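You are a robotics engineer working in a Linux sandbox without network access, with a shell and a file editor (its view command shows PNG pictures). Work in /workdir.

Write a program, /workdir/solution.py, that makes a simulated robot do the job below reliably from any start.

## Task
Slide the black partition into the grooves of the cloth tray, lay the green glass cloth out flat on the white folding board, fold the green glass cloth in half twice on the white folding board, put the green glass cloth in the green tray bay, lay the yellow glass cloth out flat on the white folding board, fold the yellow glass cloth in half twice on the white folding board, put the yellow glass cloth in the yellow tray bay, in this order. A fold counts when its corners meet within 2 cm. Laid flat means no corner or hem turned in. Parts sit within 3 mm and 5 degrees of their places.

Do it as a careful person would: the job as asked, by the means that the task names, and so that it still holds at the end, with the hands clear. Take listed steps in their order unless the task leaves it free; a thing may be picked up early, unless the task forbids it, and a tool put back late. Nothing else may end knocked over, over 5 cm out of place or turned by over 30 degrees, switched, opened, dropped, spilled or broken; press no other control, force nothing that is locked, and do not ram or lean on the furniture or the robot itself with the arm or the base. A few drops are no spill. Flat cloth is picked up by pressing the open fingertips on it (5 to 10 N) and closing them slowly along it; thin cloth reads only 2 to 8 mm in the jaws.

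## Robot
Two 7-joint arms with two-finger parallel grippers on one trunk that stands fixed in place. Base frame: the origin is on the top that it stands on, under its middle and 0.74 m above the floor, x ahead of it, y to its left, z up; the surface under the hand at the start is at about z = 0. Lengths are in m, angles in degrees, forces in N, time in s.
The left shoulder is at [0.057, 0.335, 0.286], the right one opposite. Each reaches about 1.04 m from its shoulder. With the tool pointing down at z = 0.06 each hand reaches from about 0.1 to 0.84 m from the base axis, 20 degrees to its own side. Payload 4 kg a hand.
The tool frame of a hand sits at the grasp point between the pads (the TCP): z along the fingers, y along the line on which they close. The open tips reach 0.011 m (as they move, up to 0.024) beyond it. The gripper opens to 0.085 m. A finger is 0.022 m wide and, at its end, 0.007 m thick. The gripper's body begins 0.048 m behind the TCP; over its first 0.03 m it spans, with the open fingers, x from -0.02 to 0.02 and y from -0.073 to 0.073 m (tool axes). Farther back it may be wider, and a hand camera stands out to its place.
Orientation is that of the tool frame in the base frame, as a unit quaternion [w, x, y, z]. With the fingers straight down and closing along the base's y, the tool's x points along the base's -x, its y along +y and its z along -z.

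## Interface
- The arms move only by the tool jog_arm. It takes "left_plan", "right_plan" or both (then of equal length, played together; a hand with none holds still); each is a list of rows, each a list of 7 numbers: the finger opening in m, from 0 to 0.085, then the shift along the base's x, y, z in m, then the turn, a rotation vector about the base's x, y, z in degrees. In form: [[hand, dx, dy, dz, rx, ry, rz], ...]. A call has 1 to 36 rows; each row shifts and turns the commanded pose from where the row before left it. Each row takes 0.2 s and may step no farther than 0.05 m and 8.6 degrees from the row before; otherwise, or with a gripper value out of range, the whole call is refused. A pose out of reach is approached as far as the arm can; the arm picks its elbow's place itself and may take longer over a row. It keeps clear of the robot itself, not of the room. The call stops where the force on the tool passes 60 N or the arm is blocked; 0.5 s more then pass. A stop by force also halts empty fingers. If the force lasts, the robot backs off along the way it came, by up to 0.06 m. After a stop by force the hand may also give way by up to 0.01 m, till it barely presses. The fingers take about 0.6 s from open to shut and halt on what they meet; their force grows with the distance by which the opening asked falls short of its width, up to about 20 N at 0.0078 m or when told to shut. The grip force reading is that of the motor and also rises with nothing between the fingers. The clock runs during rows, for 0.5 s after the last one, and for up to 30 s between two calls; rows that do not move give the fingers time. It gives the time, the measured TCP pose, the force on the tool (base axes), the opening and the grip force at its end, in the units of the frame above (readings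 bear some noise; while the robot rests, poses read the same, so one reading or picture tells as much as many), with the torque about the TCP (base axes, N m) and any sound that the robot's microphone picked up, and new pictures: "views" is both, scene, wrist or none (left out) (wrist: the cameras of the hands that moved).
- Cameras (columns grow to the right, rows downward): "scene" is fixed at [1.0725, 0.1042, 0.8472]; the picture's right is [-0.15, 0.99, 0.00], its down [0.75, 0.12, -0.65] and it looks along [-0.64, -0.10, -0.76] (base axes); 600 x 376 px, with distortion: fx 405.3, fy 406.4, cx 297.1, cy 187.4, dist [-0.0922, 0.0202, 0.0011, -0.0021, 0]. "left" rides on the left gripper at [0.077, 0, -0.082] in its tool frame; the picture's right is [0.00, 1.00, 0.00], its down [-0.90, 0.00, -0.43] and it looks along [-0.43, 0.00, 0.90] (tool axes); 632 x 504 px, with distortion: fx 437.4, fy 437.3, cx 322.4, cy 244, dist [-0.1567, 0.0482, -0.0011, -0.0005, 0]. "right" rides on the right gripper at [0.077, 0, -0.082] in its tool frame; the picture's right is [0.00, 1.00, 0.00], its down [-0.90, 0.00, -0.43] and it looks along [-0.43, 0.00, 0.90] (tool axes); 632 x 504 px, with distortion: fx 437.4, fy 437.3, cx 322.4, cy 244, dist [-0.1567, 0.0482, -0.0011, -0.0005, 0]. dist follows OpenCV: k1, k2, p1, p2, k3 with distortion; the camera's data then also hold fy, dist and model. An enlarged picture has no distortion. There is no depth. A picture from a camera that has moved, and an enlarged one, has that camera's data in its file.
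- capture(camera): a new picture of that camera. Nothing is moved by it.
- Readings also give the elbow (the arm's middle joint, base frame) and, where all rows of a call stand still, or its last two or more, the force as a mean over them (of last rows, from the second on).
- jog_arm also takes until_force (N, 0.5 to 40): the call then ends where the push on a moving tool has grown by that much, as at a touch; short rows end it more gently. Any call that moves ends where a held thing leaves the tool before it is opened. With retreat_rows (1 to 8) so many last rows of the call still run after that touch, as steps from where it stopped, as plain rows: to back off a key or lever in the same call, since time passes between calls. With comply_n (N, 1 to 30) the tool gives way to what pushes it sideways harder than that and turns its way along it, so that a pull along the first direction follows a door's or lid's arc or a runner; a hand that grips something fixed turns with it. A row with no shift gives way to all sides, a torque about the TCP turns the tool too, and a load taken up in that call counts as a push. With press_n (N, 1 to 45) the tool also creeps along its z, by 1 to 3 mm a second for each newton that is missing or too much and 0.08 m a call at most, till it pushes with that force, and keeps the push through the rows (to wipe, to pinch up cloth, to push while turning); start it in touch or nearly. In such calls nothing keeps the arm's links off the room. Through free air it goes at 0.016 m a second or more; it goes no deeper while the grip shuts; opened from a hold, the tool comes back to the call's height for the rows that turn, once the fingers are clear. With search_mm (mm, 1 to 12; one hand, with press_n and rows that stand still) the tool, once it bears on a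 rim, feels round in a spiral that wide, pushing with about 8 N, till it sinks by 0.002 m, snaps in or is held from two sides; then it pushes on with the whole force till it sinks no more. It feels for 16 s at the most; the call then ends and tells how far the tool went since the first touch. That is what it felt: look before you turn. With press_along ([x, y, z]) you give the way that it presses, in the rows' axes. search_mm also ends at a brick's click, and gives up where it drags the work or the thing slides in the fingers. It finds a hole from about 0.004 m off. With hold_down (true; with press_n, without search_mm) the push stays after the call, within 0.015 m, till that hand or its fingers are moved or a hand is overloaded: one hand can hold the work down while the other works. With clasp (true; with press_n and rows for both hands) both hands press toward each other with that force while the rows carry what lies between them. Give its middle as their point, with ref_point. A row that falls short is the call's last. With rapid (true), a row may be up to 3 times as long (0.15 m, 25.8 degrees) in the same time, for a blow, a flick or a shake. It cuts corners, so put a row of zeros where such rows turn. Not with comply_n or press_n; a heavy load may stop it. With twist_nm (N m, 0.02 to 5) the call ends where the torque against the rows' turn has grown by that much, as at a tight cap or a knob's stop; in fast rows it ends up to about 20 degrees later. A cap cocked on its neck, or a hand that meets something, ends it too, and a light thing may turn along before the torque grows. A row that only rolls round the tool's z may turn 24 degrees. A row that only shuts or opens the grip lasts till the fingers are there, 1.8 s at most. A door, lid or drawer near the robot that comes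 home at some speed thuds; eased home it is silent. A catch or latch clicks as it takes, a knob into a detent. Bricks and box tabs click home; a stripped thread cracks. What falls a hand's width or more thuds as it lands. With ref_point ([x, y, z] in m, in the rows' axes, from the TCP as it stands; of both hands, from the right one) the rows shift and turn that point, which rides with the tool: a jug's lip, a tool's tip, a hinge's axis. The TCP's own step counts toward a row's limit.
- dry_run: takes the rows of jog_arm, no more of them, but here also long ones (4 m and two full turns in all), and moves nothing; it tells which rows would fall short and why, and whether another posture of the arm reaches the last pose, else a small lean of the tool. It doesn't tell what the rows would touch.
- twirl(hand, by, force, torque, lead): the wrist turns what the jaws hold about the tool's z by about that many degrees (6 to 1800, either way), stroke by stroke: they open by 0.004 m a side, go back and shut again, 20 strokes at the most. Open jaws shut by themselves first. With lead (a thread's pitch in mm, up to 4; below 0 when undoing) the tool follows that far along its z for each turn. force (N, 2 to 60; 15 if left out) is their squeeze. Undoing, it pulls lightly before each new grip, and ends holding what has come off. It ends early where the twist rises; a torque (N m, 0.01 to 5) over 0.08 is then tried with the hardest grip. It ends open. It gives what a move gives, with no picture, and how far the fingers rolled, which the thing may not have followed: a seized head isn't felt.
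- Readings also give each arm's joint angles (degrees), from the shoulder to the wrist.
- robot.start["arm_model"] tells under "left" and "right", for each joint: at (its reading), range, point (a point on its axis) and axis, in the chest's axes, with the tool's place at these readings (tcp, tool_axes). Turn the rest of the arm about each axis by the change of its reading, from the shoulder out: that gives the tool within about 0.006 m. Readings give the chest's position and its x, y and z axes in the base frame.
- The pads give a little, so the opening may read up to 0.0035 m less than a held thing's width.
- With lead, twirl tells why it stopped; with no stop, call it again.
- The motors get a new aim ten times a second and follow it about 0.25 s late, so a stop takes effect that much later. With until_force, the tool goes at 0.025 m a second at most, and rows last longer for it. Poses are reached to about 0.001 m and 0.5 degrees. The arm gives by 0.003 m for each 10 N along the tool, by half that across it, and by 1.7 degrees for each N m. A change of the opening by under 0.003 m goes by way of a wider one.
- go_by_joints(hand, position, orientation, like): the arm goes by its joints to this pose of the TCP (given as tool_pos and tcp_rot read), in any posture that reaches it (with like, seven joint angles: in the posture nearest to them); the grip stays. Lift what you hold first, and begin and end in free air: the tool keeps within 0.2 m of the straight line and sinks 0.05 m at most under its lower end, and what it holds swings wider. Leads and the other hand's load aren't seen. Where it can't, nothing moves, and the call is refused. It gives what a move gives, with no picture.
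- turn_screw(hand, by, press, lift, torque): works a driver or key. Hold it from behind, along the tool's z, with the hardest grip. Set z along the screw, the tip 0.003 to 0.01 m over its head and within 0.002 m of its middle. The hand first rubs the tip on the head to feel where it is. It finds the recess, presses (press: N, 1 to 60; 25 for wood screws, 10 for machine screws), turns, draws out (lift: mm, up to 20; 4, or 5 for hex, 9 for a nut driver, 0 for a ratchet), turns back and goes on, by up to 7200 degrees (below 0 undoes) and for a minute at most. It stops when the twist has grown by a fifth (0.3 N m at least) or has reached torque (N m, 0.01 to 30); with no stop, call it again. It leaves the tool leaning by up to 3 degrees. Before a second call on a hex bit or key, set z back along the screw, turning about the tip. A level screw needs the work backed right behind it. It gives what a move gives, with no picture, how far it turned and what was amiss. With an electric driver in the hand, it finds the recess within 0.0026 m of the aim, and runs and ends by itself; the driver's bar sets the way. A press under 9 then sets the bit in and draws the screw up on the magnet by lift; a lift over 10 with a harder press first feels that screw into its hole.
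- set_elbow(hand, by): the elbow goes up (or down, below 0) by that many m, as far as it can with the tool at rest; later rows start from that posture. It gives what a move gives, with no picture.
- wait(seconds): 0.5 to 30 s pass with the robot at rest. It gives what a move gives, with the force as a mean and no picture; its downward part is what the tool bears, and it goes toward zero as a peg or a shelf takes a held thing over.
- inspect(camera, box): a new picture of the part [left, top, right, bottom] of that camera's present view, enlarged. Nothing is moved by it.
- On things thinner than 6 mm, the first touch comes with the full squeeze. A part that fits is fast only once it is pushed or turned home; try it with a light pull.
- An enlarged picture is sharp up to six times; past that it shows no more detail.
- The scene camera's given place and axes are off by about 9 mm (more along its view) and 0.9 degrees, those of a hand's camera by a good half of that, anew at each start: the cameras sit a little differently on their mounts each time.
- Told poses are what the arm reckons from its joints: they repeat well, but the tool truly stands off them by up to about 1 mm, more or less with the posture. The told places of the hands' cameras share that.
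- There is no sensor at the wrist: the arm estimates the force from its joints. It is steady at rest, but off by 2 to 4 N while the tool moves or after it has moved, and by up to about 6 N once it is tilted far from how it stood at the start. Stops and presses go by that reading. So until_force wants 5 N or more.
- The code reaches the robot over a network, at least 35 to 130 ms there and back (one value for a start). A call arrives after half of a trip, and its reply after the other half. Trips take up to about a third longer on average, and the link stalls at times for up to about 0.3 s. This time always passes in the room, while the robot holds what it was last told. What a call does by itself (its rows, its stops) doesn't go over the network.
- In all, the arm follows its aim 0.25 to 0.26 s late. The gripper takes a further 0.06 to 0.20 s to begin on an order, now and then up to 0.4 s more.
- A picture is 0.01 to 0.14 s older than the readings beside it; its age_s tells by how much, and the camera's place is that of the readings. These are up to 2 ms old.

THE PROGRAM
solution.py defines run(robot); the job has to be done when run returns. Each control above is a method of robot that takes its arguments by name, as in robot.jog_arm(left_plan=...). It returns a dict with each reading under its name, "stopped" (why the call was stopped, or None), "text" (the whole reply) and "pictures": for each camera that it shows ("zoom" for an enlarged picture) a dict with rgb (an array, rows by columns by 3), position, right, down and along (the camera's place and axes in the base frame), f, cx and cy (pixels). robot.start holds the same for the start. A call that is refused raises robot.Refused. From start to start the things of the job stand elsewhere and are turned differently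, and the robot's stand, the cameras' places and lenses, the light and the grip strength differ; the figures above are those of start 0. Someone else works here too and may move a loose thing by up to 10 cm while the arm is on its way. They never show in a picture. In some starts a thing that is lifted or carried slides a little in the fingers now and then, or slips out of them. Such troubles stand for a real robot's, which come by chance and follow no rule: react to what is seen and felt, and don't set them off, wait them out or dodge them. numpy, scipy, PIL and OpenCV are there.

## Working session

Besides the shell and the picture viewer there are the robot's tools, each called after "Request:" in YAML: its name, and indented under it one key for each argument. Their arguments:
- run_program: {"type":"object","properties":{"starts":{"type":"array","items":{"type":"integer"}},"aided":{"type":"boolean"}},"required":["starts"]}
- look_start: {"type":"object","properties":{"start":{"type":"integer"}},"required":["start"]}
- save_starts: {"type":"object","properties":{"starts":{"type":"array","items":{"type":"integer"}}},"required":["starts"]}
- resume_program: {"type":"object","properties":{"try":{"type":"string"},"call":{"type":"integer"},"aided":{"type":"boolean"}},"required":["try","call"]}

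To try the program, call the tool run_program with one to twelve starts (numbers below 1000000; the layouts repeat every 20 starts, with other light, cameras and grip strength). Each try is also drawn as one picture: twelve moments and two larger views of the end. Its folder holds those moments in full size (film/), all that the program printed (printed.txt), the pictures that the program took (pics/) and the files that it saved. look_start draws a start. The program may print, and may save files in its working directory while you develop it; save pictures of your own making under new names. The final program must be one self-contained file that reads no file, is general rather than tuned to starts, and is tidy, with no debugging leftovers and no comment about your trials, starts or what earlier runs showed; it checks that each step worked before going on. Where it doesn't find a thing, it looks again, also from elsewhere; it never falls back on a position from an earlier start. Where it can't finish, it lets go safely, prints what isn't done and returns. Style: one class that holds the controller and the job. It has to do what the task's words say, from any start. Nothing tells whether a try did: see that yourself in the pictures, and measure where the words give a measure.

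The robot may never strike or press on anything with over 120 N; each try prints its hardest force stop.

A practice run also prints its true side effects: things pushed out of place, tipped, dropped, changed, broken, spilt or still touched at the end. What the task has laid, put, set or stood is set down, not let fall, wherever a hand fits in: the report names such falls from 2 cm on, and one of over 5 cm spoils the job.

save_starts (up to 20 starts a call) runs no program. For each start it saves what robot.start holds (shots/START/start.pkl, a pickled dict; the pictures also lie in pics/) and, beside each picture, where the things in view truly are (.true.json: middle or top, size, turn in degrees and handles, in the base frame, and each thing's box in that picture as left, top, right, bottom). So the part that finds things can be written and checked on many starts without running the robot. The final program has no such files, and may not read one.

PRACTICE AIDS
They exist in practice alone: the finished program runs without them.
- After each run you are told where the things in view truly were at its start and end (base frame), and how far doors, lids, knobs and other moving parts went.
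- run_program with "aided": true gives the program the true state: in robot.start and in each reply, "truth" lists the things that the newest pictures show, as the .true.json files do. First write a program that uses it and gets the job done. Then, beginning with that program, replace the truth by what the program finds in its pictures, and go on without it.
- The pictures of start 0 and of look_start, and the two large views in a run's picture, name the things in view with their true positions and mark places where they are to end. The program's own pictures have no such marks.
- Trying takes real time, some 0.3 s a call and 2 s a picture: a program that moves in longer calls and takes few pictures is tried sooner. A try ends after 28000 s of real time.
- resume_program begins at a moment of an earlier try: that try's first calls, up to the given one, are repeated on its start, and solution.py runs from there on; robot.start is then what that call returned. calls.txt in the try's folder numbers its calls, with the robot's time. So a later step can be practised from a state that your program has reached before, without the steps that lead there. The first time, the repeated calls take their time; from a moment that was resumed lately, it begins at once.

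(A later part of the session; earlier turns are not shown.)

```bash
cd /workdir/dev; cat p4_clothsee.py p6_flat.py p8_job.py
```

```text
    # ---------------------------------------------------------------- seeing a cloth

    def surface(self, xy):
        """Height of the board or the table at this place."""
        return BOARD[2] if np.all(np.abs(self.within(self.board, xy)) < np.array(BOARD[:2]) / 2) else 0.0

    @staticmethod
    def filled(polygon, box, cell, shape):
        """The cells of a map that this polygon covers."""
        return cv2.fillPoly(np.zeros(shape, np.uint8), [np.int32(np.round((np.array(polygon) - [box[0], box[2]])[:, ::-1] / cell))], 1) > 0

    def cloth_map(self, pic, colour, box, z, cell):
        """Maps of where the picture shows this cloth, and of where it could show it; the tray is left out."""
        image, shown = self.top_view(pic, box, z, cell)
        shown &= ~self.filled(self.rectangle(self.tray, TRAY), box, cell, shown.shape)
        return self.coloured(image, colour) & shown, shown

    def outline(self, pic, colour, z=BOARD[2] + 0.0015):
        """The cloth's outline, counterclockwise with a point every millimetre; None where it is not seen."""
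        cell = 0.001
        mask = self.cloth_map(pic, colour, TABLE, z, cell)[0].astype(np.uint8)
        mask = cv2.morphologyEx(mask, cv2.MORPH_OPEN, cv2.getStructuringElement(cv2.MORPH_CROSS, (3, 3)))
        contour = max(cv2.findContours(mask, cv2.RETR_EXTERNAL, cv2.CHAIN_APPROX_NONE)[0], key=cv2.contourArea, default=None)
        if contour is None or cv2.contourArea(contour) * cell ** 2 < 0.003:
            return None
        ring = gaussian_filter1d(contour[:, 0, ::-1] * cell + [TABLE[0], TABLE[2]], 1.0, axis=0, mode="wrap")
        ring = ring if cv2.contourArea(ring.astype(np.float32), True) > 0 else ring[::-1]
        ring = np.vstack([ring, ring[:1]])
        run = np.append(0, np.cumsum(np.linalg.norm(np.diff(ring, axis=0), axis=1)))
        return np.stack([np.interp(np.arange(0, run[-1], 0.001), run, c) for c in ring.T], 1)

    @staticmethod
    def cross(a, b):
        return a[..., 0] * b[..., 1] - a[..., 1] * b[..., 0]

    @classmethod
    def straight_run(cls, points, slack):
        """How many of these points keep near a straight line."""
        for count in range(12, len(points), 3):
            if np.abs(cls.cross(points[:count] - points[0], cls.unit(points[count] - points[0]))).max() > slack + 0.02 * count / 1000:
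                return count - 3
        return len(points)

    @classmethod
    def corners(cls, ring):
        """The outline's corners: tip, the way in, both legs (ways and straight lengths), angle and bluntness."""
        ahead, behind = np.roll(ring, -12, 0) - ring, np.roll(ring, 12, 0) - ring
        angles = np.degrees(np.arctan2(cls.cross(ahead, behind), np.sum(ahead * behind, 1))) % 360
        found = []
        for k in np.flatnonzero((angles < 140) & (angles == minimum_filter1d(angles, 21, mode="wrap"))):
            sides = [ring[(k + sense * np.arange(3, min(320, len(ring) // 2))) % len(ring)] for sense in (1, -1)]
            lengths = np.array([cls.straight_run(side, 0.0015) for side in sides])
            ends = [side[:min(length, 30)] for side, length in zip(sides, lengths)]
            legs = np.array([cls.unit(end[len(end) // 2:].mean(0) - end[:len(end) // 2].mean(0)) for end in ends])
            if cls.cross(*legs) < 0.2:
                continue
            tip = ends[0].mean(0) + legs[0] * cls.cross(ends[1].mean(0) - ends[0].mean(0), legs[1]) / cls.cross(*legs)
            found.append(SimpleNamespace(tip=tip, inward=cls.unit(legs.sum(0)), legs=legs, lengths=(lengths + 3) / 1000, index=k,
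                                         angle=np.degrees(np.arccos(legs[0] @ legs[1])), blunt=np.linalg.norm(ring - tip, axis=1).min()))
        for corner in found:
            corner.merit = (np.exp(-((corner.angle - 88) / 20) ** 2) * np.exp(-(max(corner.blunt - 0.002, 0) / 0.002) ** 2)
                            * np.sqrt(min(corner.lengths.min(), 0.06) / 0.06))
        return sorted(found, key=lambda corner: -corner.merit)

    @classmethod
    def quad(cls, ring):
        """For a four-sided outline: where its sides meet (counterclockwise), and how far the cloth falls short of each place."""
        box = cv2.boxPoints(cv2.minAreaRect(ring.astype(np.float32)))
        tips = []
        for k in np.sort([np.linalg.norm(ring - corner, axis=1).argmin() for corner in box]):
            sides = [ring[(k + sense * np.arange(18, 60)) % len(ring)] for sense in (1, -1)]
            legs = [cls.unit(side[21:].mean(0) - side[:21].mean(0)) for side in sides]
            tips.append(sides[0].mean(0) + legs[0] * cls.cross(sides[1].mean(0) - sides[0].mean(0), legs[1]) / max(cls.cross(*legs), 0.5))
        return np.array(tips), np.array([np.linalg.norm(ring - tip, axis=1).min() for tip in tips])

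    @staticmethod
    def cover(ring):
        """The share of a whole cloth's area that lies within this outline."""
        return cv2.contourArea(ring.astype(np.float32)) / CLOTH ** 2

    def in_view(self, pic, points, margin=0.006):
        """Which of these places the picture shows together with their surroundings."""
        around = np.asarray(points)[:, None] + margin * np.array([[1, 0], [0, 1], [-1, 0], [0, -1]])
        return self.unhidden(pic, self.project(pic, np.concatenate([around, np.full_like(around[..., :1], BOARD[2])], -1))).all(1)

    def relief(self, pic, corner):
        """How unevenly the cloth is lit just inside a corner; a single flat layer is lit evenly."""
        steps = np.arange(0.005, 0.05, 0.002)
        patch = corner.tip + steps[:, None, None] * corner.legs[0] + steps[:, None] * corner.legs[1]
        green = self.sample(pic, patch, BOARD[2] + 0.0015)[..., 1]
        return cv2.GaussianBlur(np.log(green + 5), (0, 0), 1.2).std()

    def sample(self, pic, places, z):
        """The picture's colours at a grid of level places."""
        pixels = self.project(pic, np.concatenate([places, np.full_like(places[..., :1], z)], -1))
        return cv2.remap(pic["rgb"], pixels, None, cv2.INTER_LINEAR).astype(np.float32)

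    def sight(self, pic, colour, centre):
        """What a picture shows of the cloth near this place: its outline, its corners, and whether that is all of it."""
        ring = self.outline(pic, colour, self.surface(centre) + 0.0015)
        if ring is None:
            return None
        corners = [c for c in self.corners(ring) if self.in_view(pic, [c.tip], 0.012)[0]]
        for corner in corners:
            corner.relief = self.relief(pic, corner)
        return SimpleNamespace(colour=colour, ring=ring, centre=(ring.min(0) + ring.max(0)) / 2, cover=self.cover(ring),
                               corners=corners, whole=self.in_view(pic, ring).all())

    def find_cloth(self, colour, laid=None):
        """Looks at the whole cloth with a hand's camera; laid is the place of the board at which it was left, if known."""
        ring, seen = self.outline(self.picture("scene"), colour) if laid is None else self.at(self.board, *laid)[None], None
        for _ in range(4):
            if ring is None:
                ring = self.search(lambda pic: self.outline(pic, colour), colour + " cloth")
            near = (ring.min(0) + ring.max(0)) / 2
            if seen is None and laid is None and np.abs(self.within(self.board, near)).max() < 0.1:
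                near = self.board[:2]
            on_board = self.within(self.board, near)[1] > -BOARD[1] / 2
            hand, height, slant = ("left", 0.5 if laid is None else 0.42, 18) if on_board else ("right", 0.38, 17)
            seen = self.sight(self.view(hand, near, height, SIDE[hand] * 5, slant), colour, near)
            if seen and seen.whole:
                break
            ring = seen.ring if seen else None
        if seen is None:
            raise RuntimeError("the %s cloth was not found" % colour)
        return seen

    def overlook(self, holder, colour):
        """Looks at the cloth that this hand holds on the board: with the scene camera, or else with the other hand's."""
        if self.overseen:
            self.park()
            pic = self.close_up(self.board, (0.42, 0.46))
        else:
            free = OTHER[holder]
            watch = self.pose((0, 0, 0), SIDE[free] * 90, (0, -SIDE[free] * 42))
            watch[:3] = self.at(self.board, 0.04, SIDE[free] * 0.28, 0.38) - self.attitude(watch).apply(CAMERA)
            self.grip[free] = OPEN
            self.travel({free: watch}, rest=2)
            pic = self.picture(free)
        return self.sight(pic, colour, self.board[:2]) or SimpleNamespace(corners=[])

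    def agreement(self, hand, place, seen):
        """The share of the surroundings of this place that the hand's camera shows as they were seen before."""
        box = (place[0] - 0.06, place[0] + 0.06, place[1] - 0.06, place[1] + 0.06)
        mask, shown = self.cloth_map(self.picture(hand), seen.colour, box, self.surface(place) + 0.0015, 0.002)
        expected = self.filled(seen.ring, box, 0.002, mask.shape) & shown
        return (mask & expected).sum() / max((mask | expected).sum(), 1)

    def ridge_corners(self, hand, colour, outward):
        """Where the two corners beside the ridge that this hand holds lie: how far along their hem from it, and how far outward."""
        frame, pic = np.array([*self.tips(hand)[:2], self.heading(outward)]), self.picture(hand)
        grid = np.stack(np.meshgrid(np.arange(0.055, 0.16, 0.001), np.arange(-0.05, 0.06, 0.001), indexing="ij"), -1)
        corners = []
        for side in (1, -1):
            colours = self.sample(pic, self.at(frame, grid[..., 1:], side * grid[..., :1]), BOARD[2] + 0.003)
            cells = grid[cv2.erode(np.uint8(self.coloured(colours, colour)), np.ones((3, 3))) > 0]
            corners.append(cells[cells.sum(1) > cells.sum(1).max() - 0.01].mean(0) if len(cells) else np.full(2, side * CLOTH))
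        return np.array(corners)

    def will_meet(self, hand, colour, outward, slack, span=CLOTH):
        """Whether the corners beside the held ridge lie alike; if they are still farther apart than span, a layer has stayed down."""
        corners = self.ridge_corners(hand, colour, outward)
        return np.linalg.norm(corners[0] - corners[1]) < slack and corners[:, 0].sum() < span

    # ---------------------------------------------------------------- laying a cloth flat

    def corner_spot(self, hand, corner, then=0.0):
        """A pinch along a corner's diagonal: farther in after a miss, and a little askew where the hand then reaches better."""
        outer = corner.tip + (0.018 + 0.006 * (self.misses % 3)) * corner.inward
        ways = {skew: self.way(self.heading(corner.inward) + skew) for skew in (0, 10, -10, 20, -20)}
        spots = {skew: self.spot(hand, outer + BITE / 2 * way, way, then=then) for skew, way in ways.items()}
        return spots[min(spots, key=lambda skew: max(self.lean_at(hand, spots[skew]), 12) + 0.5 * abs(skew))]

    def hem_spot(self, hand, seen, corner, leg, along, inset=0.012, **options):
        """A pinch along one of a corner's hems, so far from its tip."""
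        ends = seen.ring[(corner.index + (1, -1)[leg] * (int(1000 * along) + np.array([-20, 20]))) % len(seen.ring)]
        way = self.unit(ends[1] - ends[0])
        return self.spot(hand, ends.mean(0) + inset * self.way(self.heading(way) + (90, -90)[leg]), way, **options)

    @staticmethod
    def lies_free(corner):
        """Whether a corner is a square one with long, straight hems, as a single layer has them."""
        return corner.merit > 0.4 and corner.lengths.min() > 0.08

    def grasp_spot(self, hand, seen, corner):
        """A corner that lies free is taken along its diagonal, any other by its longer hem."""
        then = self.wrap(self.board[2] - self.heading(corner.inward))
        if self.lies_free(corner) or corner.lengths.max() < 0.045:
            return self.corner_spot(hand, corner, then)
        return self.hem_spot(hand, seen, corner, int(corner.lengths.argmax()), 0.043, then=then)

    def trail(self, hand):
        """Hangs the cloth from one hand and draws it out across the board, toward the robot."""
        side, yaw = SIDE[hand], self.where(hand)[3]
        goals = yaw + self.wrap(self.board[2] - self.heading(self.inward(hand))) + 360 * np.arange(-1, 2)
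        goal = side * np.clip(min(side * goals, key=lambda y: abs(y - 180)), 60, 270)
        return (self.hang([hand], self.at(self.board, 0.12, -0.045 - side * 0.03), 0.36, goal - yaw)
                and self.draw_over_edge([hand], 0.33, (-0.145, -0.03 + side * 0.07), 0.032))

    def hang_across(self, x, y, z, span=0.0):
        """Hangs the cloth from both hands, side by side and at least this far apart, over this place of the board."""
        apart, top = (self.tips("left") - self.tips("right"))[:2], self.at(self.board, x, y)
        held = self.hang(HANDS, top, z, self.wrap(self.board[2] + 90 - self.heading(apart)))
        if held and span > np.linalg.norm(apart) + 0.002:
            held = self.carry([self.together(HANDS, top, z, wider=min(span - np.linalg.norm(apart), 0.06))], step=0.005, until_force=6)
        return held

    def lay_by_corners(self, sense):
        """Lays the cloth, held at two neighbouring corners, on the middle of the board; sense is the way it is drawn along x."""
        if sense < 0 and self.hang_across(0.1, 0, 0.26, 0.18):
            self.draw_over_edge(HANDS, 0.23, (-0.078, 0), 0.032)
        if sense > 0 and self.hang_across(-0.2, 0, 0.26, 0.18):
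            self.drape(HANDS, self.at(self.board, 0.09, 0), 0.032)
        self.put_down()

    def hem_odds(self, seen, a, b):
        """How likely it is that these corners of the outline are the two ends of one of the cloth's hems."""
        hem = b.tip - a.tip
        if not (0.215 < np.linalg.norm(hem) < 0.3 and min(a.legs[0] @ self.unit(hem), -b.legs[1] @ self.unit(hem)) > 0.88):
            return 0.0
        along = (b.index - a.index) % len(seen.ring) / 1000
        return 1 / (1 + np.exp(47 * abs(along - CLOTH) + 13 * (a.relief + b.relief) - 0.8 * np.log(a.merit * b.merit) - 4.3))

    def lay_by_pair(self, seen, skip):
        """Takes the two best neighbouring corners and lays the cloth out by them; tells whether there were any."""
        options = []
        for a, b in itertools.permutations([c for c in seen.corners if c.merit > 0.1], 2):
            odds = self.hem_odds(seen, a, b)
            for sense, ends in ((-1, (a, b)), (1, (b, a))):
                turn = self.wrap(self.board[2] + sense * 90 - self.heading(b.tip - a.tip))
                if odds > np.interp(seen.cover, (0.42, 0.56, 0.75), (1, 0.3, 0.02)) and abs(turn) < 110:
                    spots = {h: self.corner_spot(h, c, turn) for h, c in zip(HANDS, ends)}
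                    if all(self.has_room(h, spot) for h, spot in spots.items()):
                        options.append((odds - abs(turn) / 900 - 0.1 * (sense > 0), sense, spots))
        if not options:
            return False
        options.sort(key=lambda option: -option[0])
        _, sense, spots = options[skip % min(len(options), 3)]
        if self.pinch(spots, seen):
            self.lay_by_corners(sense)
        self.put_down()
        return True

    def can_join(self, holder, spot):
        """Whether the other hand can pinch at this spot without the arms crossing."""
        ahead, aside = self.within((*self.tips(holder)[:2], self.board[2]), spot.place)
        return self.has_room(OTHER[holder], spot) and SIDE[holder] * aside < 0.3 * abs(ahead)

    def lay_with_neighbour(self, holder, seen, single):
        """Lays the cloth out by the held corner and by a free one whose hem runs to it; tells whether there was one.

        Unless that corner is known to be a single layer, it is taken by this hem, clear of what may lie on it."""
        free = OTHER[holder]
        for corner in seen.corners:
            back = self.tips(holder)[:2] - corner.tip
            leg = int(np.argmax(corner.legs @ back))
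            likely = corner.merit > 0.2 if single else corner.merit > 0.55 and corner.lengths.min() > 0.055
            if likely and 0.16 < np.linalg.norm(back) < 0.265 and corner.legs[leg] @ self.unit(back) > 0.88:
                then = self.wrap(self.board[2] + SIDE[holder] * 90 - self.heading(back))
                spot = self.corner_spot(free, corner, then) if single else self.hem_spot(free, seen, corner, leg, 0.043, then=then)
                if self.can_join(holder, spot):
                    if self.pinch({free: spot}, seen):
                        self.lay_by_corners(-1)
                    return True
        return False

    def open_out(self, holder, seen, tail, least):
        """Takes a hem near the trailing corner as well and doubles the cloth askew, which lays a neighbour of the held corner bare.

        Tells whether a hem of at least this length lay free for that."""
        free, side, back = OTHER[holder], SIDE[holder], self.tips(holder)[:2] - tail.tip
        for leg in np.argsort(-side * tail.legs @ self.way(self.board[2] + 90)):
            spot = self.hem_spot(free, seen, tail, leg, np.clip(tail.lengths[leg] - 0.035, 0.07, 0.1), stay=False, then=-side * 90)
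            if (np.linalg.norm(back) > 0.265 and tail.merit > 0.3 and tail.lengths[leg] > least
                    and tail.legs[leg] @ self.unit(back) < 0.89 and self.can_join(holder, spot)):
                if (self.pinch({free: spot}, seen) and self.hang_across(-0.15, side * 0.015, 0.26)
                        and self.drape(HANDS, self.at(self.board, 0.125, side * 0.015), 0.032)):
                    self.put_down([free])
                    self.lay_with_neighbour(holder, self.overlook(holder, seen.colour), True)
                return True
        return False

    def first_grasp(self, seen, skip):
        """A hand and a spot at which to take the cloth up: by a corner, or else by its edge."""
        hands = HANDS if self.within(self.board, seen.centre)[1] > 0.03 else HANDS[::-1]
        options = [[(h, self.grasp_spot(h, seen, corner)) for h in hands] for corner in seen.corners]
        for point in sorted(seen.ring[::40], key=lambda p: np.linalg.norm(p - self.board[:2])):
            inward = self.unit(seen.centre - point)
            options.append([(h, self.spot(h, point + 0.044 * inward, inward)) for h in hands])
        options = [fit[0] for fit in ([grasp for grasp in option if self.has_room(*grasp)] for option in options) if fit]
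        if not options:
            raise RuntimeError("the %s cloth lies out of reach" % seen.colour)
        return options[skip % len(options)]

    def unfurl(self, seen, skip):
        """Trails the cloth by one corner after another until the other hand finds a hem by which to open it out."""
        hand, spot = self.first_grasp(seen, skip)
        for least in (0.1, 0.085, 0.05):
            if not (self.pinch({hand: spot}, seen) and self.trail(hand)):
                break
            held, seen = self.tips(hand)[:2], self.overlook(hand, seen.colour)
            if not seen.corners:
                break
            tail = max(seen.corners, key=lambda c: (c.merit + 0.05) * np.exp(np.linalg.norm(c.tip - held) / 0.03))
            if self.lay_with_neighbour(hand, seen, False) or self.open_out(hand, seen, tail, least):
                break
            self.put_down()
            if self.has_room(OTHER[hand], self.grasp_spot(OTHER[hand], seen, tail)):
                hand = OTHER[hand]
            spot = self.grasp_spot(hand, seen, tail)
        self.put_down()

    def square(self, seen):
        """The quad's corners (far right, far left, near left, near right), how far each is blunted, and the sides."""
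        tips, short = self.quad(seen.ring)
        first = int(np.argmax(self.within(self.board, tips) @ [1, -1]))
        tips, short = np.roll(tips, -first, 0), np.roll(short, -first)
        return tips, short, np.linalg.norm(np.roll(tips, -1, 0) - tips, axis=1)

    def sharpness(self, seen):
        """The merits of the four corners of a cloth that lies nearly open; nothing for one that is turned in."""
        tips, short, _ = self.square(seen)
        return [max([c.merit for c in seen.corners if np.linalg.norm(c.tip - tip) < 0.014 and gap < 0.009], default=0.0)
                for tip, gap in zip(tips, short)]

    def drag(self, seen, sense):
        """Pulls the cloth a little way by its far or its near corners, which draws out wrinkles and sets it straight."""
        tips = self.square(seen)[0]
        x = sense * (0.112 + max(sense * self.within(self.board, tips.mean(0))[0] + 0.018, 0.0))
        spots = {h: SimpleNamespace(place=tips[k] + 0.035 * self.unit(tips.mean(0) - tips[k]), yaw=SIDE[h] * 90)
                 for h, k in zip(HANDS, (1, 0) if sense > 0 else (2, 3))}
        if all(self.has_room(h, spot, 0.0) for h, spot in spots.items()) and self.land(spots, 0.0, seen):
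            self.press({h: self.at(self.board, x, SIDE[h] * 0.1135) - spot.place for h, spot in spots.items()}, 8, 5)
            self.lift(HANDS, 0.04)

    def lay_flat(self, colour):
        """Works on the cloth until it lies flat on the board; gives what was seen of it last."""
        drags = unfurled = stuck = 0
        cover = -1.0
        while self.now["clock"] < PATIENCE:
            seen = self.find_cloth(colour)
            tips, short, sides = self.square(seen)
            local, nearly = self.within(self.board, tips), seen.cover > 0.82 and sides.min() > 0.2
            if nearly:
                sharp, centred = min(self.sharpness(seen)) > 0.2, np.abs(local).max() < 0.17
                slack = max(CLOTH - sides.min(), (1 - seen.cover) * CLOTH)
                if sharp and centred and slack < (0.01 if drags < 2 else 0.015):
                    return seen
                if drags < 2 + sharp and short.max() < 0.011 and sides.min() > 0.235 and (sharp or slack > 0.01 or not drags):
                    far_slack = sides[2] - sides[0]
                    self.drag(seen, np.sign(far_slack) if abs(far_slack) > 0.006 and not drags else -1 if local[:, 0].mean() > 0 else 1)
                    drags += 1
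                    continue
            stuck = stuck + 1 if -0.1 < seen.cover - cover < (0.02 if nearly else 0.06) else 0
            drags, cover = 0, seen.cover
            if stuck > (8 if nearly else 3) or not self.lay_by_pair(seen, stuck // 2 if nearly else stuck):
                self.unfurl(seen, unfurled // 2)
                unfurled, cover = unfurled + 1, -1.0
        raise RuntimeError("the %s cloth could not be laid flat" % colour)

    # ---------------------------------------------------------------- the job

    def free_hands(self):
        """Sets down whatever the hands hold."""
        for h in HANDS:
            if self.load[h] and not self.load[h].cloth:
                self.set_plate_down(h)
        self.put_down()

    def persist(self, step, tries, failure):
        """Repeats a step until it tells that it worked."""
        for _ in range(tries):
            worked = False
            with contextlib.suppress(self.robot.Refused):
                worked = step()
            self.free_hands()
            if worked:
                return
        raise RuntimeError(failure)

    def do_cloth(self, colour):
        def attempt():
            seen = self.fold_up(colour)
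            return seen is not None and self.store(seen)

        self.persist(attempt, 10, "the %s cloth could not be folded and stored" % colour)

    def work(self):
        """Does the job; where it can't, it lets go and says what is left."""
        left = ["fitting the partition", "the green cloth", "the yellow cloth"]
        try:
            self.persist(self.calibrate, 3, "the board and the tray could not be measured")
            self.persist(self.fit_partition, 6, "the partition did not go into the grooves")
            for colour in ("green", "yellow"):
                del left[0]
                self.do_cloth(colour)
            left.clear()
        except RuntimeError as trouble:
            print("Stopped: %s." % trouble)
        finally:
            self.free_hands()
            self.park()
            print("Not done: %s." % ", ".join(left) if left else "The partition is fitted and both cloths lie folded in their bays.")
```

```bash
cd /workdir/dev; cat hooks.py; cat build.sh rb.sh says.sh; cat e28.py; cat run_final.txt; ls /workdir /workdir/tries 2>/dev/null | head -60
```

```text
import time, pickle, traceback
np.set_printoptions(precision=4, suppress=True, linewidth=220)
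class Cap(BaseException): pass
class Dev(ClothJob):
    cap = 400; colour = 'green'
    def __init__(s, robot):
        outer = s
        class R:
            def __getattr__(_, n):
                v = getattr(robot, n)
                if not callable(v) or n == 'Refused': return v
                def call(**kw):
                    r = v(**kw)
                    if r.get('truth'): outer.truth = r['truth']; outer.known.update({t['name']: t for t in r['truth']})
                    if n in ('go_by_joints', 'set_elbow'): outer.log('STRAIGHTEN', n[:3], kw['hand'][0]); outer.log('joints', np.int32(outer.now[kw['hand'] + '_joint angles']), '->', np.int32(r[kw['hand'] + '_joint angles']), r['clock'])
                    return r
                return call
        s.known = {t['name']: t for t in robot.start.get('truth') or []}
        super().__init__(R()); s.t0 = time.time(); s.f = open('log.txt', 'w'); s.npic = 0; s.truth = robot.start.get('truth')
    def log(s, *a): print('[%.0f t=%.1f]' % (time.time() - s.t0, s.now['clock']), *a, file=s.f, flush=True)
    def say(s, *a): s.log('SAY', *a)
    def jog(s, plans, **kw):
        if s.now['clock'] > s.cap and not any(s.load.values()): raise Cap()
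        ok = super().jog(plans, **kw)
        extra = [l for l in s.now['text'].split('\n') if not l.startswith(('left_', 'right_', 'clock', 'chest', 'left joints', 'right joints', 'stops so far'))]
        if extra: s.log('NOTE', extra)
        s.log('  jog', len(next(iter(plans.values()))), {k: v for k, v in kw.items()}, *[(h[0], np.round(s.where(h), 3).tolist(), 'F', s.now[h + '_ft_force'], 'o', s.now[h + '_opening'], 'T', s.now[h + '_torque'], 'j', np.int32(s.now[h + '_joint angles']).tolist(), 'el', np.round(s.now[h + '_elbow'], 2).tolist()) for h in plans])
        return ok
    def keep(s, pic):
        s.npic += 1; s.log('  pic', s.npic, pic['camera'])
        pickle.dump(dict(pic, rgb=cv2.imencode('.png', pic['rgb'])[1], truth=s.truth, poses={h: s.where(h) for h in HANDS}, grip=dict(s.grip), clock=s.now['clock'], board=s.board, tray=s.tray, stand=s.stand), open('p%03d.pkl' % s.npic, 'wb'))
        return pic
    def picture(s, camera): return s.keep(super().picture(camera))
    def close_up(s, *a): return s.keep(super().close_up(*a))
    def thing(s, name): return next((x for n, x in s.known.items() if n.startswith(name)), {})
    def cloth(s, colour): return np.array(s.thing(colour + ' glass').get('own_corners', np.zeros((4, 3))))
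    def index(s):
        G = np.array([[0.607, -0.248, 0.311], [0.609, -0.178, 0.338], [0.601, -0.212, 0.342], [0.593, -0.241, 0.347], [0.584, -0.223, 0.319], [0.482, -0.175, 0.215], [0.576, -0.194, 0.321], [0.607, -0.227, 0.359], [0.581, -0.248, 0.372], [0.536, -0.244, 0.285], [0.563, -0.243, 0.297], [0.604, -0.205, 0.33], [0.614, -0.227, 0.35], [0.617, -0.251, 0.359], [0.588, -0.19, 0.328], [0.563, -0.236, 0.372], [0.497, -0.204, 0.239], [0.48, -0.259, 0.272], [0.604, -0.222, 0.323], [0.546, -0.236, 0.279]])
        return int(np.argmin(np.linalg.norm(G[:, :2] - s.thing('green glass')['centre'][:2], axis=1)))
    def tag(s, name): s.log('TAG', name, s.npic)
    def note(s, name): s.close_up(s.board, (0.6, 0.7)); s.tag(name)
    def fit(s, model, guess, spread, spans):
        x, share = ClothJob.fit(model, guess, spread, spans); s.log('fit', x, round(share, 2)); return x, share
    def calibrate(s):
        ok = super().calibrate()
        if s.known and s.board is not None: s.say('calib', ok, 'board', np.round((s.board[:2] - s.thing('white')['top'][:2]) * 1000, 1), 'tray', np.round((s.tray[:2] - s.thing('cloth tray')['centre'][:2]) * 1000, 1), 'edge', s.edge and round(s.edge, 3), 'overseen', s.overseen)
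        return ok
    def find_partition(s):
        p = super().find_partition(); s.say('plate', p.frame, 'standing' if p.standing else 'tilt %.0f' % p.tilt, round(p.share, 2), s.thing('partition').get('centre')); return p
    def fit_partition(s):
        ok = super().fit_partition(); s.say('partition', ok, s.thing('partition').get('centre')); return ok
    def slide_in(s, shift):
        ok = super().slide_in(shift); s.say('slid', ok, s.now['left_opening']); return ok
    def sight(s, pic, colour, centre):
        s.tag('look'); s.last_seen = seen = super().sight(pic, colour, centre); return seen
    def agreement(s, hand, place, seen):
        a = super().agreement(hand, place, seen); s.log('agreement', hand, round(a, 2)); s.tag('hover')
        if a < 0.6: s.say('low agreement', round(a, 2))
        return a
    def pinch(s, spots, seen, **a):
        ok = super().pinch(spots, seen, **a); s.say('pinch' if ok else 'MISS', *['%s%.1f' % (h[0], 1000 * s.now[h + '_opening']) for h in spots]); return ok
    trace = False
    def press(s, drifts, *a, **k):
        super().press(drifts, *a, **k)
        if s.trace: s.probe('pressed', ['left'])
    def ridge_corners(s, hand, *a):
        r = super().ridge_corners(hand, *a); s.tag('ridge'); s.say('mis', hand[0], np.round((r[0] - r[1]) * 1000, 1), 'span %.0f' % (1000 * r[:, 0].sum())); return r
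    def square_up(s, seen):
        s.colour = seen.colour; s.probe('flat'); t = s.points(seen); s.say('diag %.1f' % (1000 * (np.linalg.norm(t[1] - t[3]) - np.linalg.norm(t[0] - t[2])))); return super().square_up(seen)
    def fold_once(s, seen): s.probe('square'); return super().fold_once(seen)
    def fold_twice(s, seen, *a): s.probe('strip'); s.gaps('fold1', seen); return super().fold_twice(seen, *a)
    def lift_ridge(s, seen, line, *a, **k):
        s.say('line', np.round(1000 * s.within(s.board, line), 1), round(line[2] - s.board[2], 1)); ok = super().lift_ridge(seen, line, *a, **k); s.probe('ridge'); return ok
    def pull_apart(s, seen, ends, by, *a): s.say('pull %.0f' % (1000 * by)); return super().pull_apart(seen, ends, by, *a)
    def lay_doubled(s, *a):
        s.doubling = True; ok = super().lay_doubled(*a); s.doubling = False; s.probe('released'); return ok
    doubling = False
    def draw_over_edge(s, *a):
        return super().draw_over_edge(*a)
    def slip_off(s, hands): s.probe('laid', hands); return super().slip_off(hands)
    def carry(s, stations, **k):
        if not s.storing: return super().carry(stations, **k)
        ok = True
        for st in stations: ok = super().carry([st], **k); s.probe('store')
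        return ok
    storing = False; stepwise = False
    def lay_in_bay(s, colour):
        s.say('clamped %.1f' % (1000 * s.now['left_opening'])); s.probe('store', ['left']); s.gaps('clamp'); s.storing = s.stepwise; ok = super().lay_in_bay(colour); s.storing = False; s.say('lay_in_bay', ok); return ok
    def off_walls(s, colour):
        r = super().off_walls(colour); s.tag('hung'); s.probe('bay'); s.gaps('bay'); s.say('walls', r); return r
    def closely(s, place, name):
        try:
            pic = s.view('left', place - 0.02 * s.way(s.board[2]), 0.22, 180, 10); s.tag('whole' + name)
            s.close_up((*place, s.board[2]), (0.11, 0.11), pic); s.tag('zoom' + name)
        except Exception as e: s.say('HOOK', repr(e))
    def open_out(s, holder, seen, tail, least):
        s.say('tail d%.0f m%.2f a%.0f' % (1000 * np.linalg.norm(tail.tip - s.tips(holder)[:2]), tail.merit, tail.angle), (tail.lengths * 1000).astype(int)); return super().open_out(holder, seen, tail, least)
    def can_join(s, holder, spot):
        r = super().can_join(holder, spot); s.say('join' if r else 'NOJOIN', np.int32(1000 * s.within(s.board, spot.place))); return r
    def lay_with_neighbour(s, holder, seen, single):
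        if single: s.say('apex?', [(int(1000 * np.linalg.norm(c.tip - s.tips(holder)[:2])), round(c.merit, 1)) for c in seen.corners if c.merit > 0.1])
        return super().lay_with_neighbour(holder, seen, single)
    def hem_odds(s, seen, a, b):
        r = super().hem_odds(seen, a, b)
        if r > 0.02: s.log('odds', np.int32(1000 * s.within(s.board, a.tip)), np.int32(1000 * s.within(s.board, b.tip)), round(r, 2))
        return r
    def lay_by_corners(s, sense): s.say('lay', sense); return super().lay_by_corners(sense)
    def drag(s, seen, sense): s.say('drag', sense); return super().drag(seen, sense)
    def find_cloth(s, colour, *a):
        s.colour = colour; seen = super().find_cloth(colour, *a); t = s.thing(colour + ' glass'); out = ['%s %.2f/%s' % (colour[0], seen.cover, t.get('lies_open'))]
        if seen.cover > 0.8:
            tips, short, sides = s.square(seen); out += [np.round(sides * 1000).astype(int), np.round(short * 1000).astype(int), np.round(s.sharpness(seen), 1)]
            if t: out += ['in', [int(1000 * cv2.pointPolygonTest(seen.ring.astype(np.float32), tuple(map(float, q)), True)) for q in (min(s.cloth(colour)[:, :2], key=lambda q: np.linalg.norm(q - tip)) for tip in tips)]]
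        s.say(*out); return seen
    def gaps(s, name, seen=None):
        c = s.cloth(s.colour); d = np.linalg.norm(c[:, None] - c[None], axis=2); ext = np.round(np.sort(cv2.minAreaRect(seen.ring.astype(np.float32))[1]) * 1000).astype(int) if seen else ''
        if name == 'fold1':
            k = 1 + int(np.argmin(d[0, 1:])); r = [i for i in range(1, 4) if i != k]
            pairs = [sorted(p, key=lambda i: c[i, 2]) for p in ((0, k), r)]
            s.say(name, ext, [np.round((c[b] - c[a]) * 1000).astype(int).tolist() for a, b in pairs])
        else:
            c = c[np.argsort(c[:, 2])]; s.say(name, ext, 'max %.0f' % (d.max() * 1000), np.round((c - c.mean(0)) * 1000).astype(int).tolist())
    def store(s, seen): s.gaps('fold2', seen); s.probe('fold2'); s.closely(s.square(seen)[0][2] - 0.015 * s.way(135), 'fold2'); return super().store(seen)
    def clamp(s, hems, least):
        s.probe('store'); s.clamping = s.stepwise; ok = super().clamp(hems, least); s.clamping = False
        s.say('clamp' if ok else 'NOCLAMP', *['%s%.1f' % (h[0], 1000 * s.now[h + '_opening']) for h in hems], {h[0]: round(1000 * y) for h, y in hems.items()}); s.probe('store'); return ok
    clamping = False
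    def move(s, routes, **k):
        ok = super().move(routes, **k)
        if s.clamping and k.get('step') in (0.012, 0.005): s.probe('store', list(routes))
        return ok
    def lay_over(s, near, length):
        s.say('near', np.round(1000 * near).tolist(), round(1000 * length)); s.storing = s.stepwise; ok = super().lay_over(near, length); s.storing = False; s.probe('released'); return ok
def guarded(s, body):
    try: body(s); s.say('END')
    except Cap: s.say('CAP')
    except Exception as e: s.say('ERROR', repr(e)); s.log(traceback.format_exc())
def probe(s, name, cams=(), size=(0.5, 0.5)):
    if not s.known: return
    s.close_up((*s.at(s.board, 0.03, 0.15 * (name == 'bay' or name in ('laid', 'store') and s.tips('left')[1] > s.board[1] + 0.1 and bool(s.load['left']) and not s.load['right'])), s.board[2]), (0.55, 0.55) if name == 'store' else size); s.tag('hung')
    for c in cams: s.picture(c); s.tag('hung')
    c = s.cloth(s.colour); loc = np.c_[s.within(s.board, c), c[:, 2]]
    s.say('P', name, ' '.join('%d:(%.0f %.0f %.0f)' % (k, *(1000 * q)) for k, q in enumerate(loc)), '|', *['%s(%.0f %.0f %.0f)o%.1f' % (h[0], *1000 * s.within(s.board, s.tips(h)), 1000 * s.tips(h)[2], 1000 * s.now[h + '_opening']) for h in HANDS if s.tips(h)[2] < 0.225])
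Dev.probe = probe
#!/bin/bash
cd /workdir; cat dev/p[0-9]_*.py dev/hooks.py dev/$1.py > solution.py; python3 -m py_compile solution.py; date
#!/bin/bash
cd /workdir; cat dev/p[0-9]_*.py dev/hooks.py dev/resume_state.py dev/$1.py > solution.py; python3 -m py_compile solution.py; date
#!/bin/bash
# usage: says.sh runnum [t0 [t1]]
for d in $(ls -d /workdir/runs/$1_start* | sort -V); do echo -n "== ${d##*start}: "; awk -v a=${2:-0} -v b=${3:-99999} '/ SAY | NOTE |STRAIGHTEN/{t=$2; sub(/t=/,"",t); sub(/\]/,"",t); if (t+0>=a && t+0<=b) {$1="";$2=int(t); print}}' $d/log.txt | grep -v "changed by as much" | sed 's/ SAY//; s/hand out of reach, approached as far as the arm can//; s/; the commanded pose is now the measured one//; s/  */ /g' | cut -c1-170 | tr '\n' ';'; echo; done
def run(robot):
    s = Dev(robot); s.cap = 1000; guarded(s, lambda s: s.work())


def run(robot):
    ClothJob(robot).work()
/workdir:
__pycache__
dev
pics
runs
shots
solution.py
start0
```

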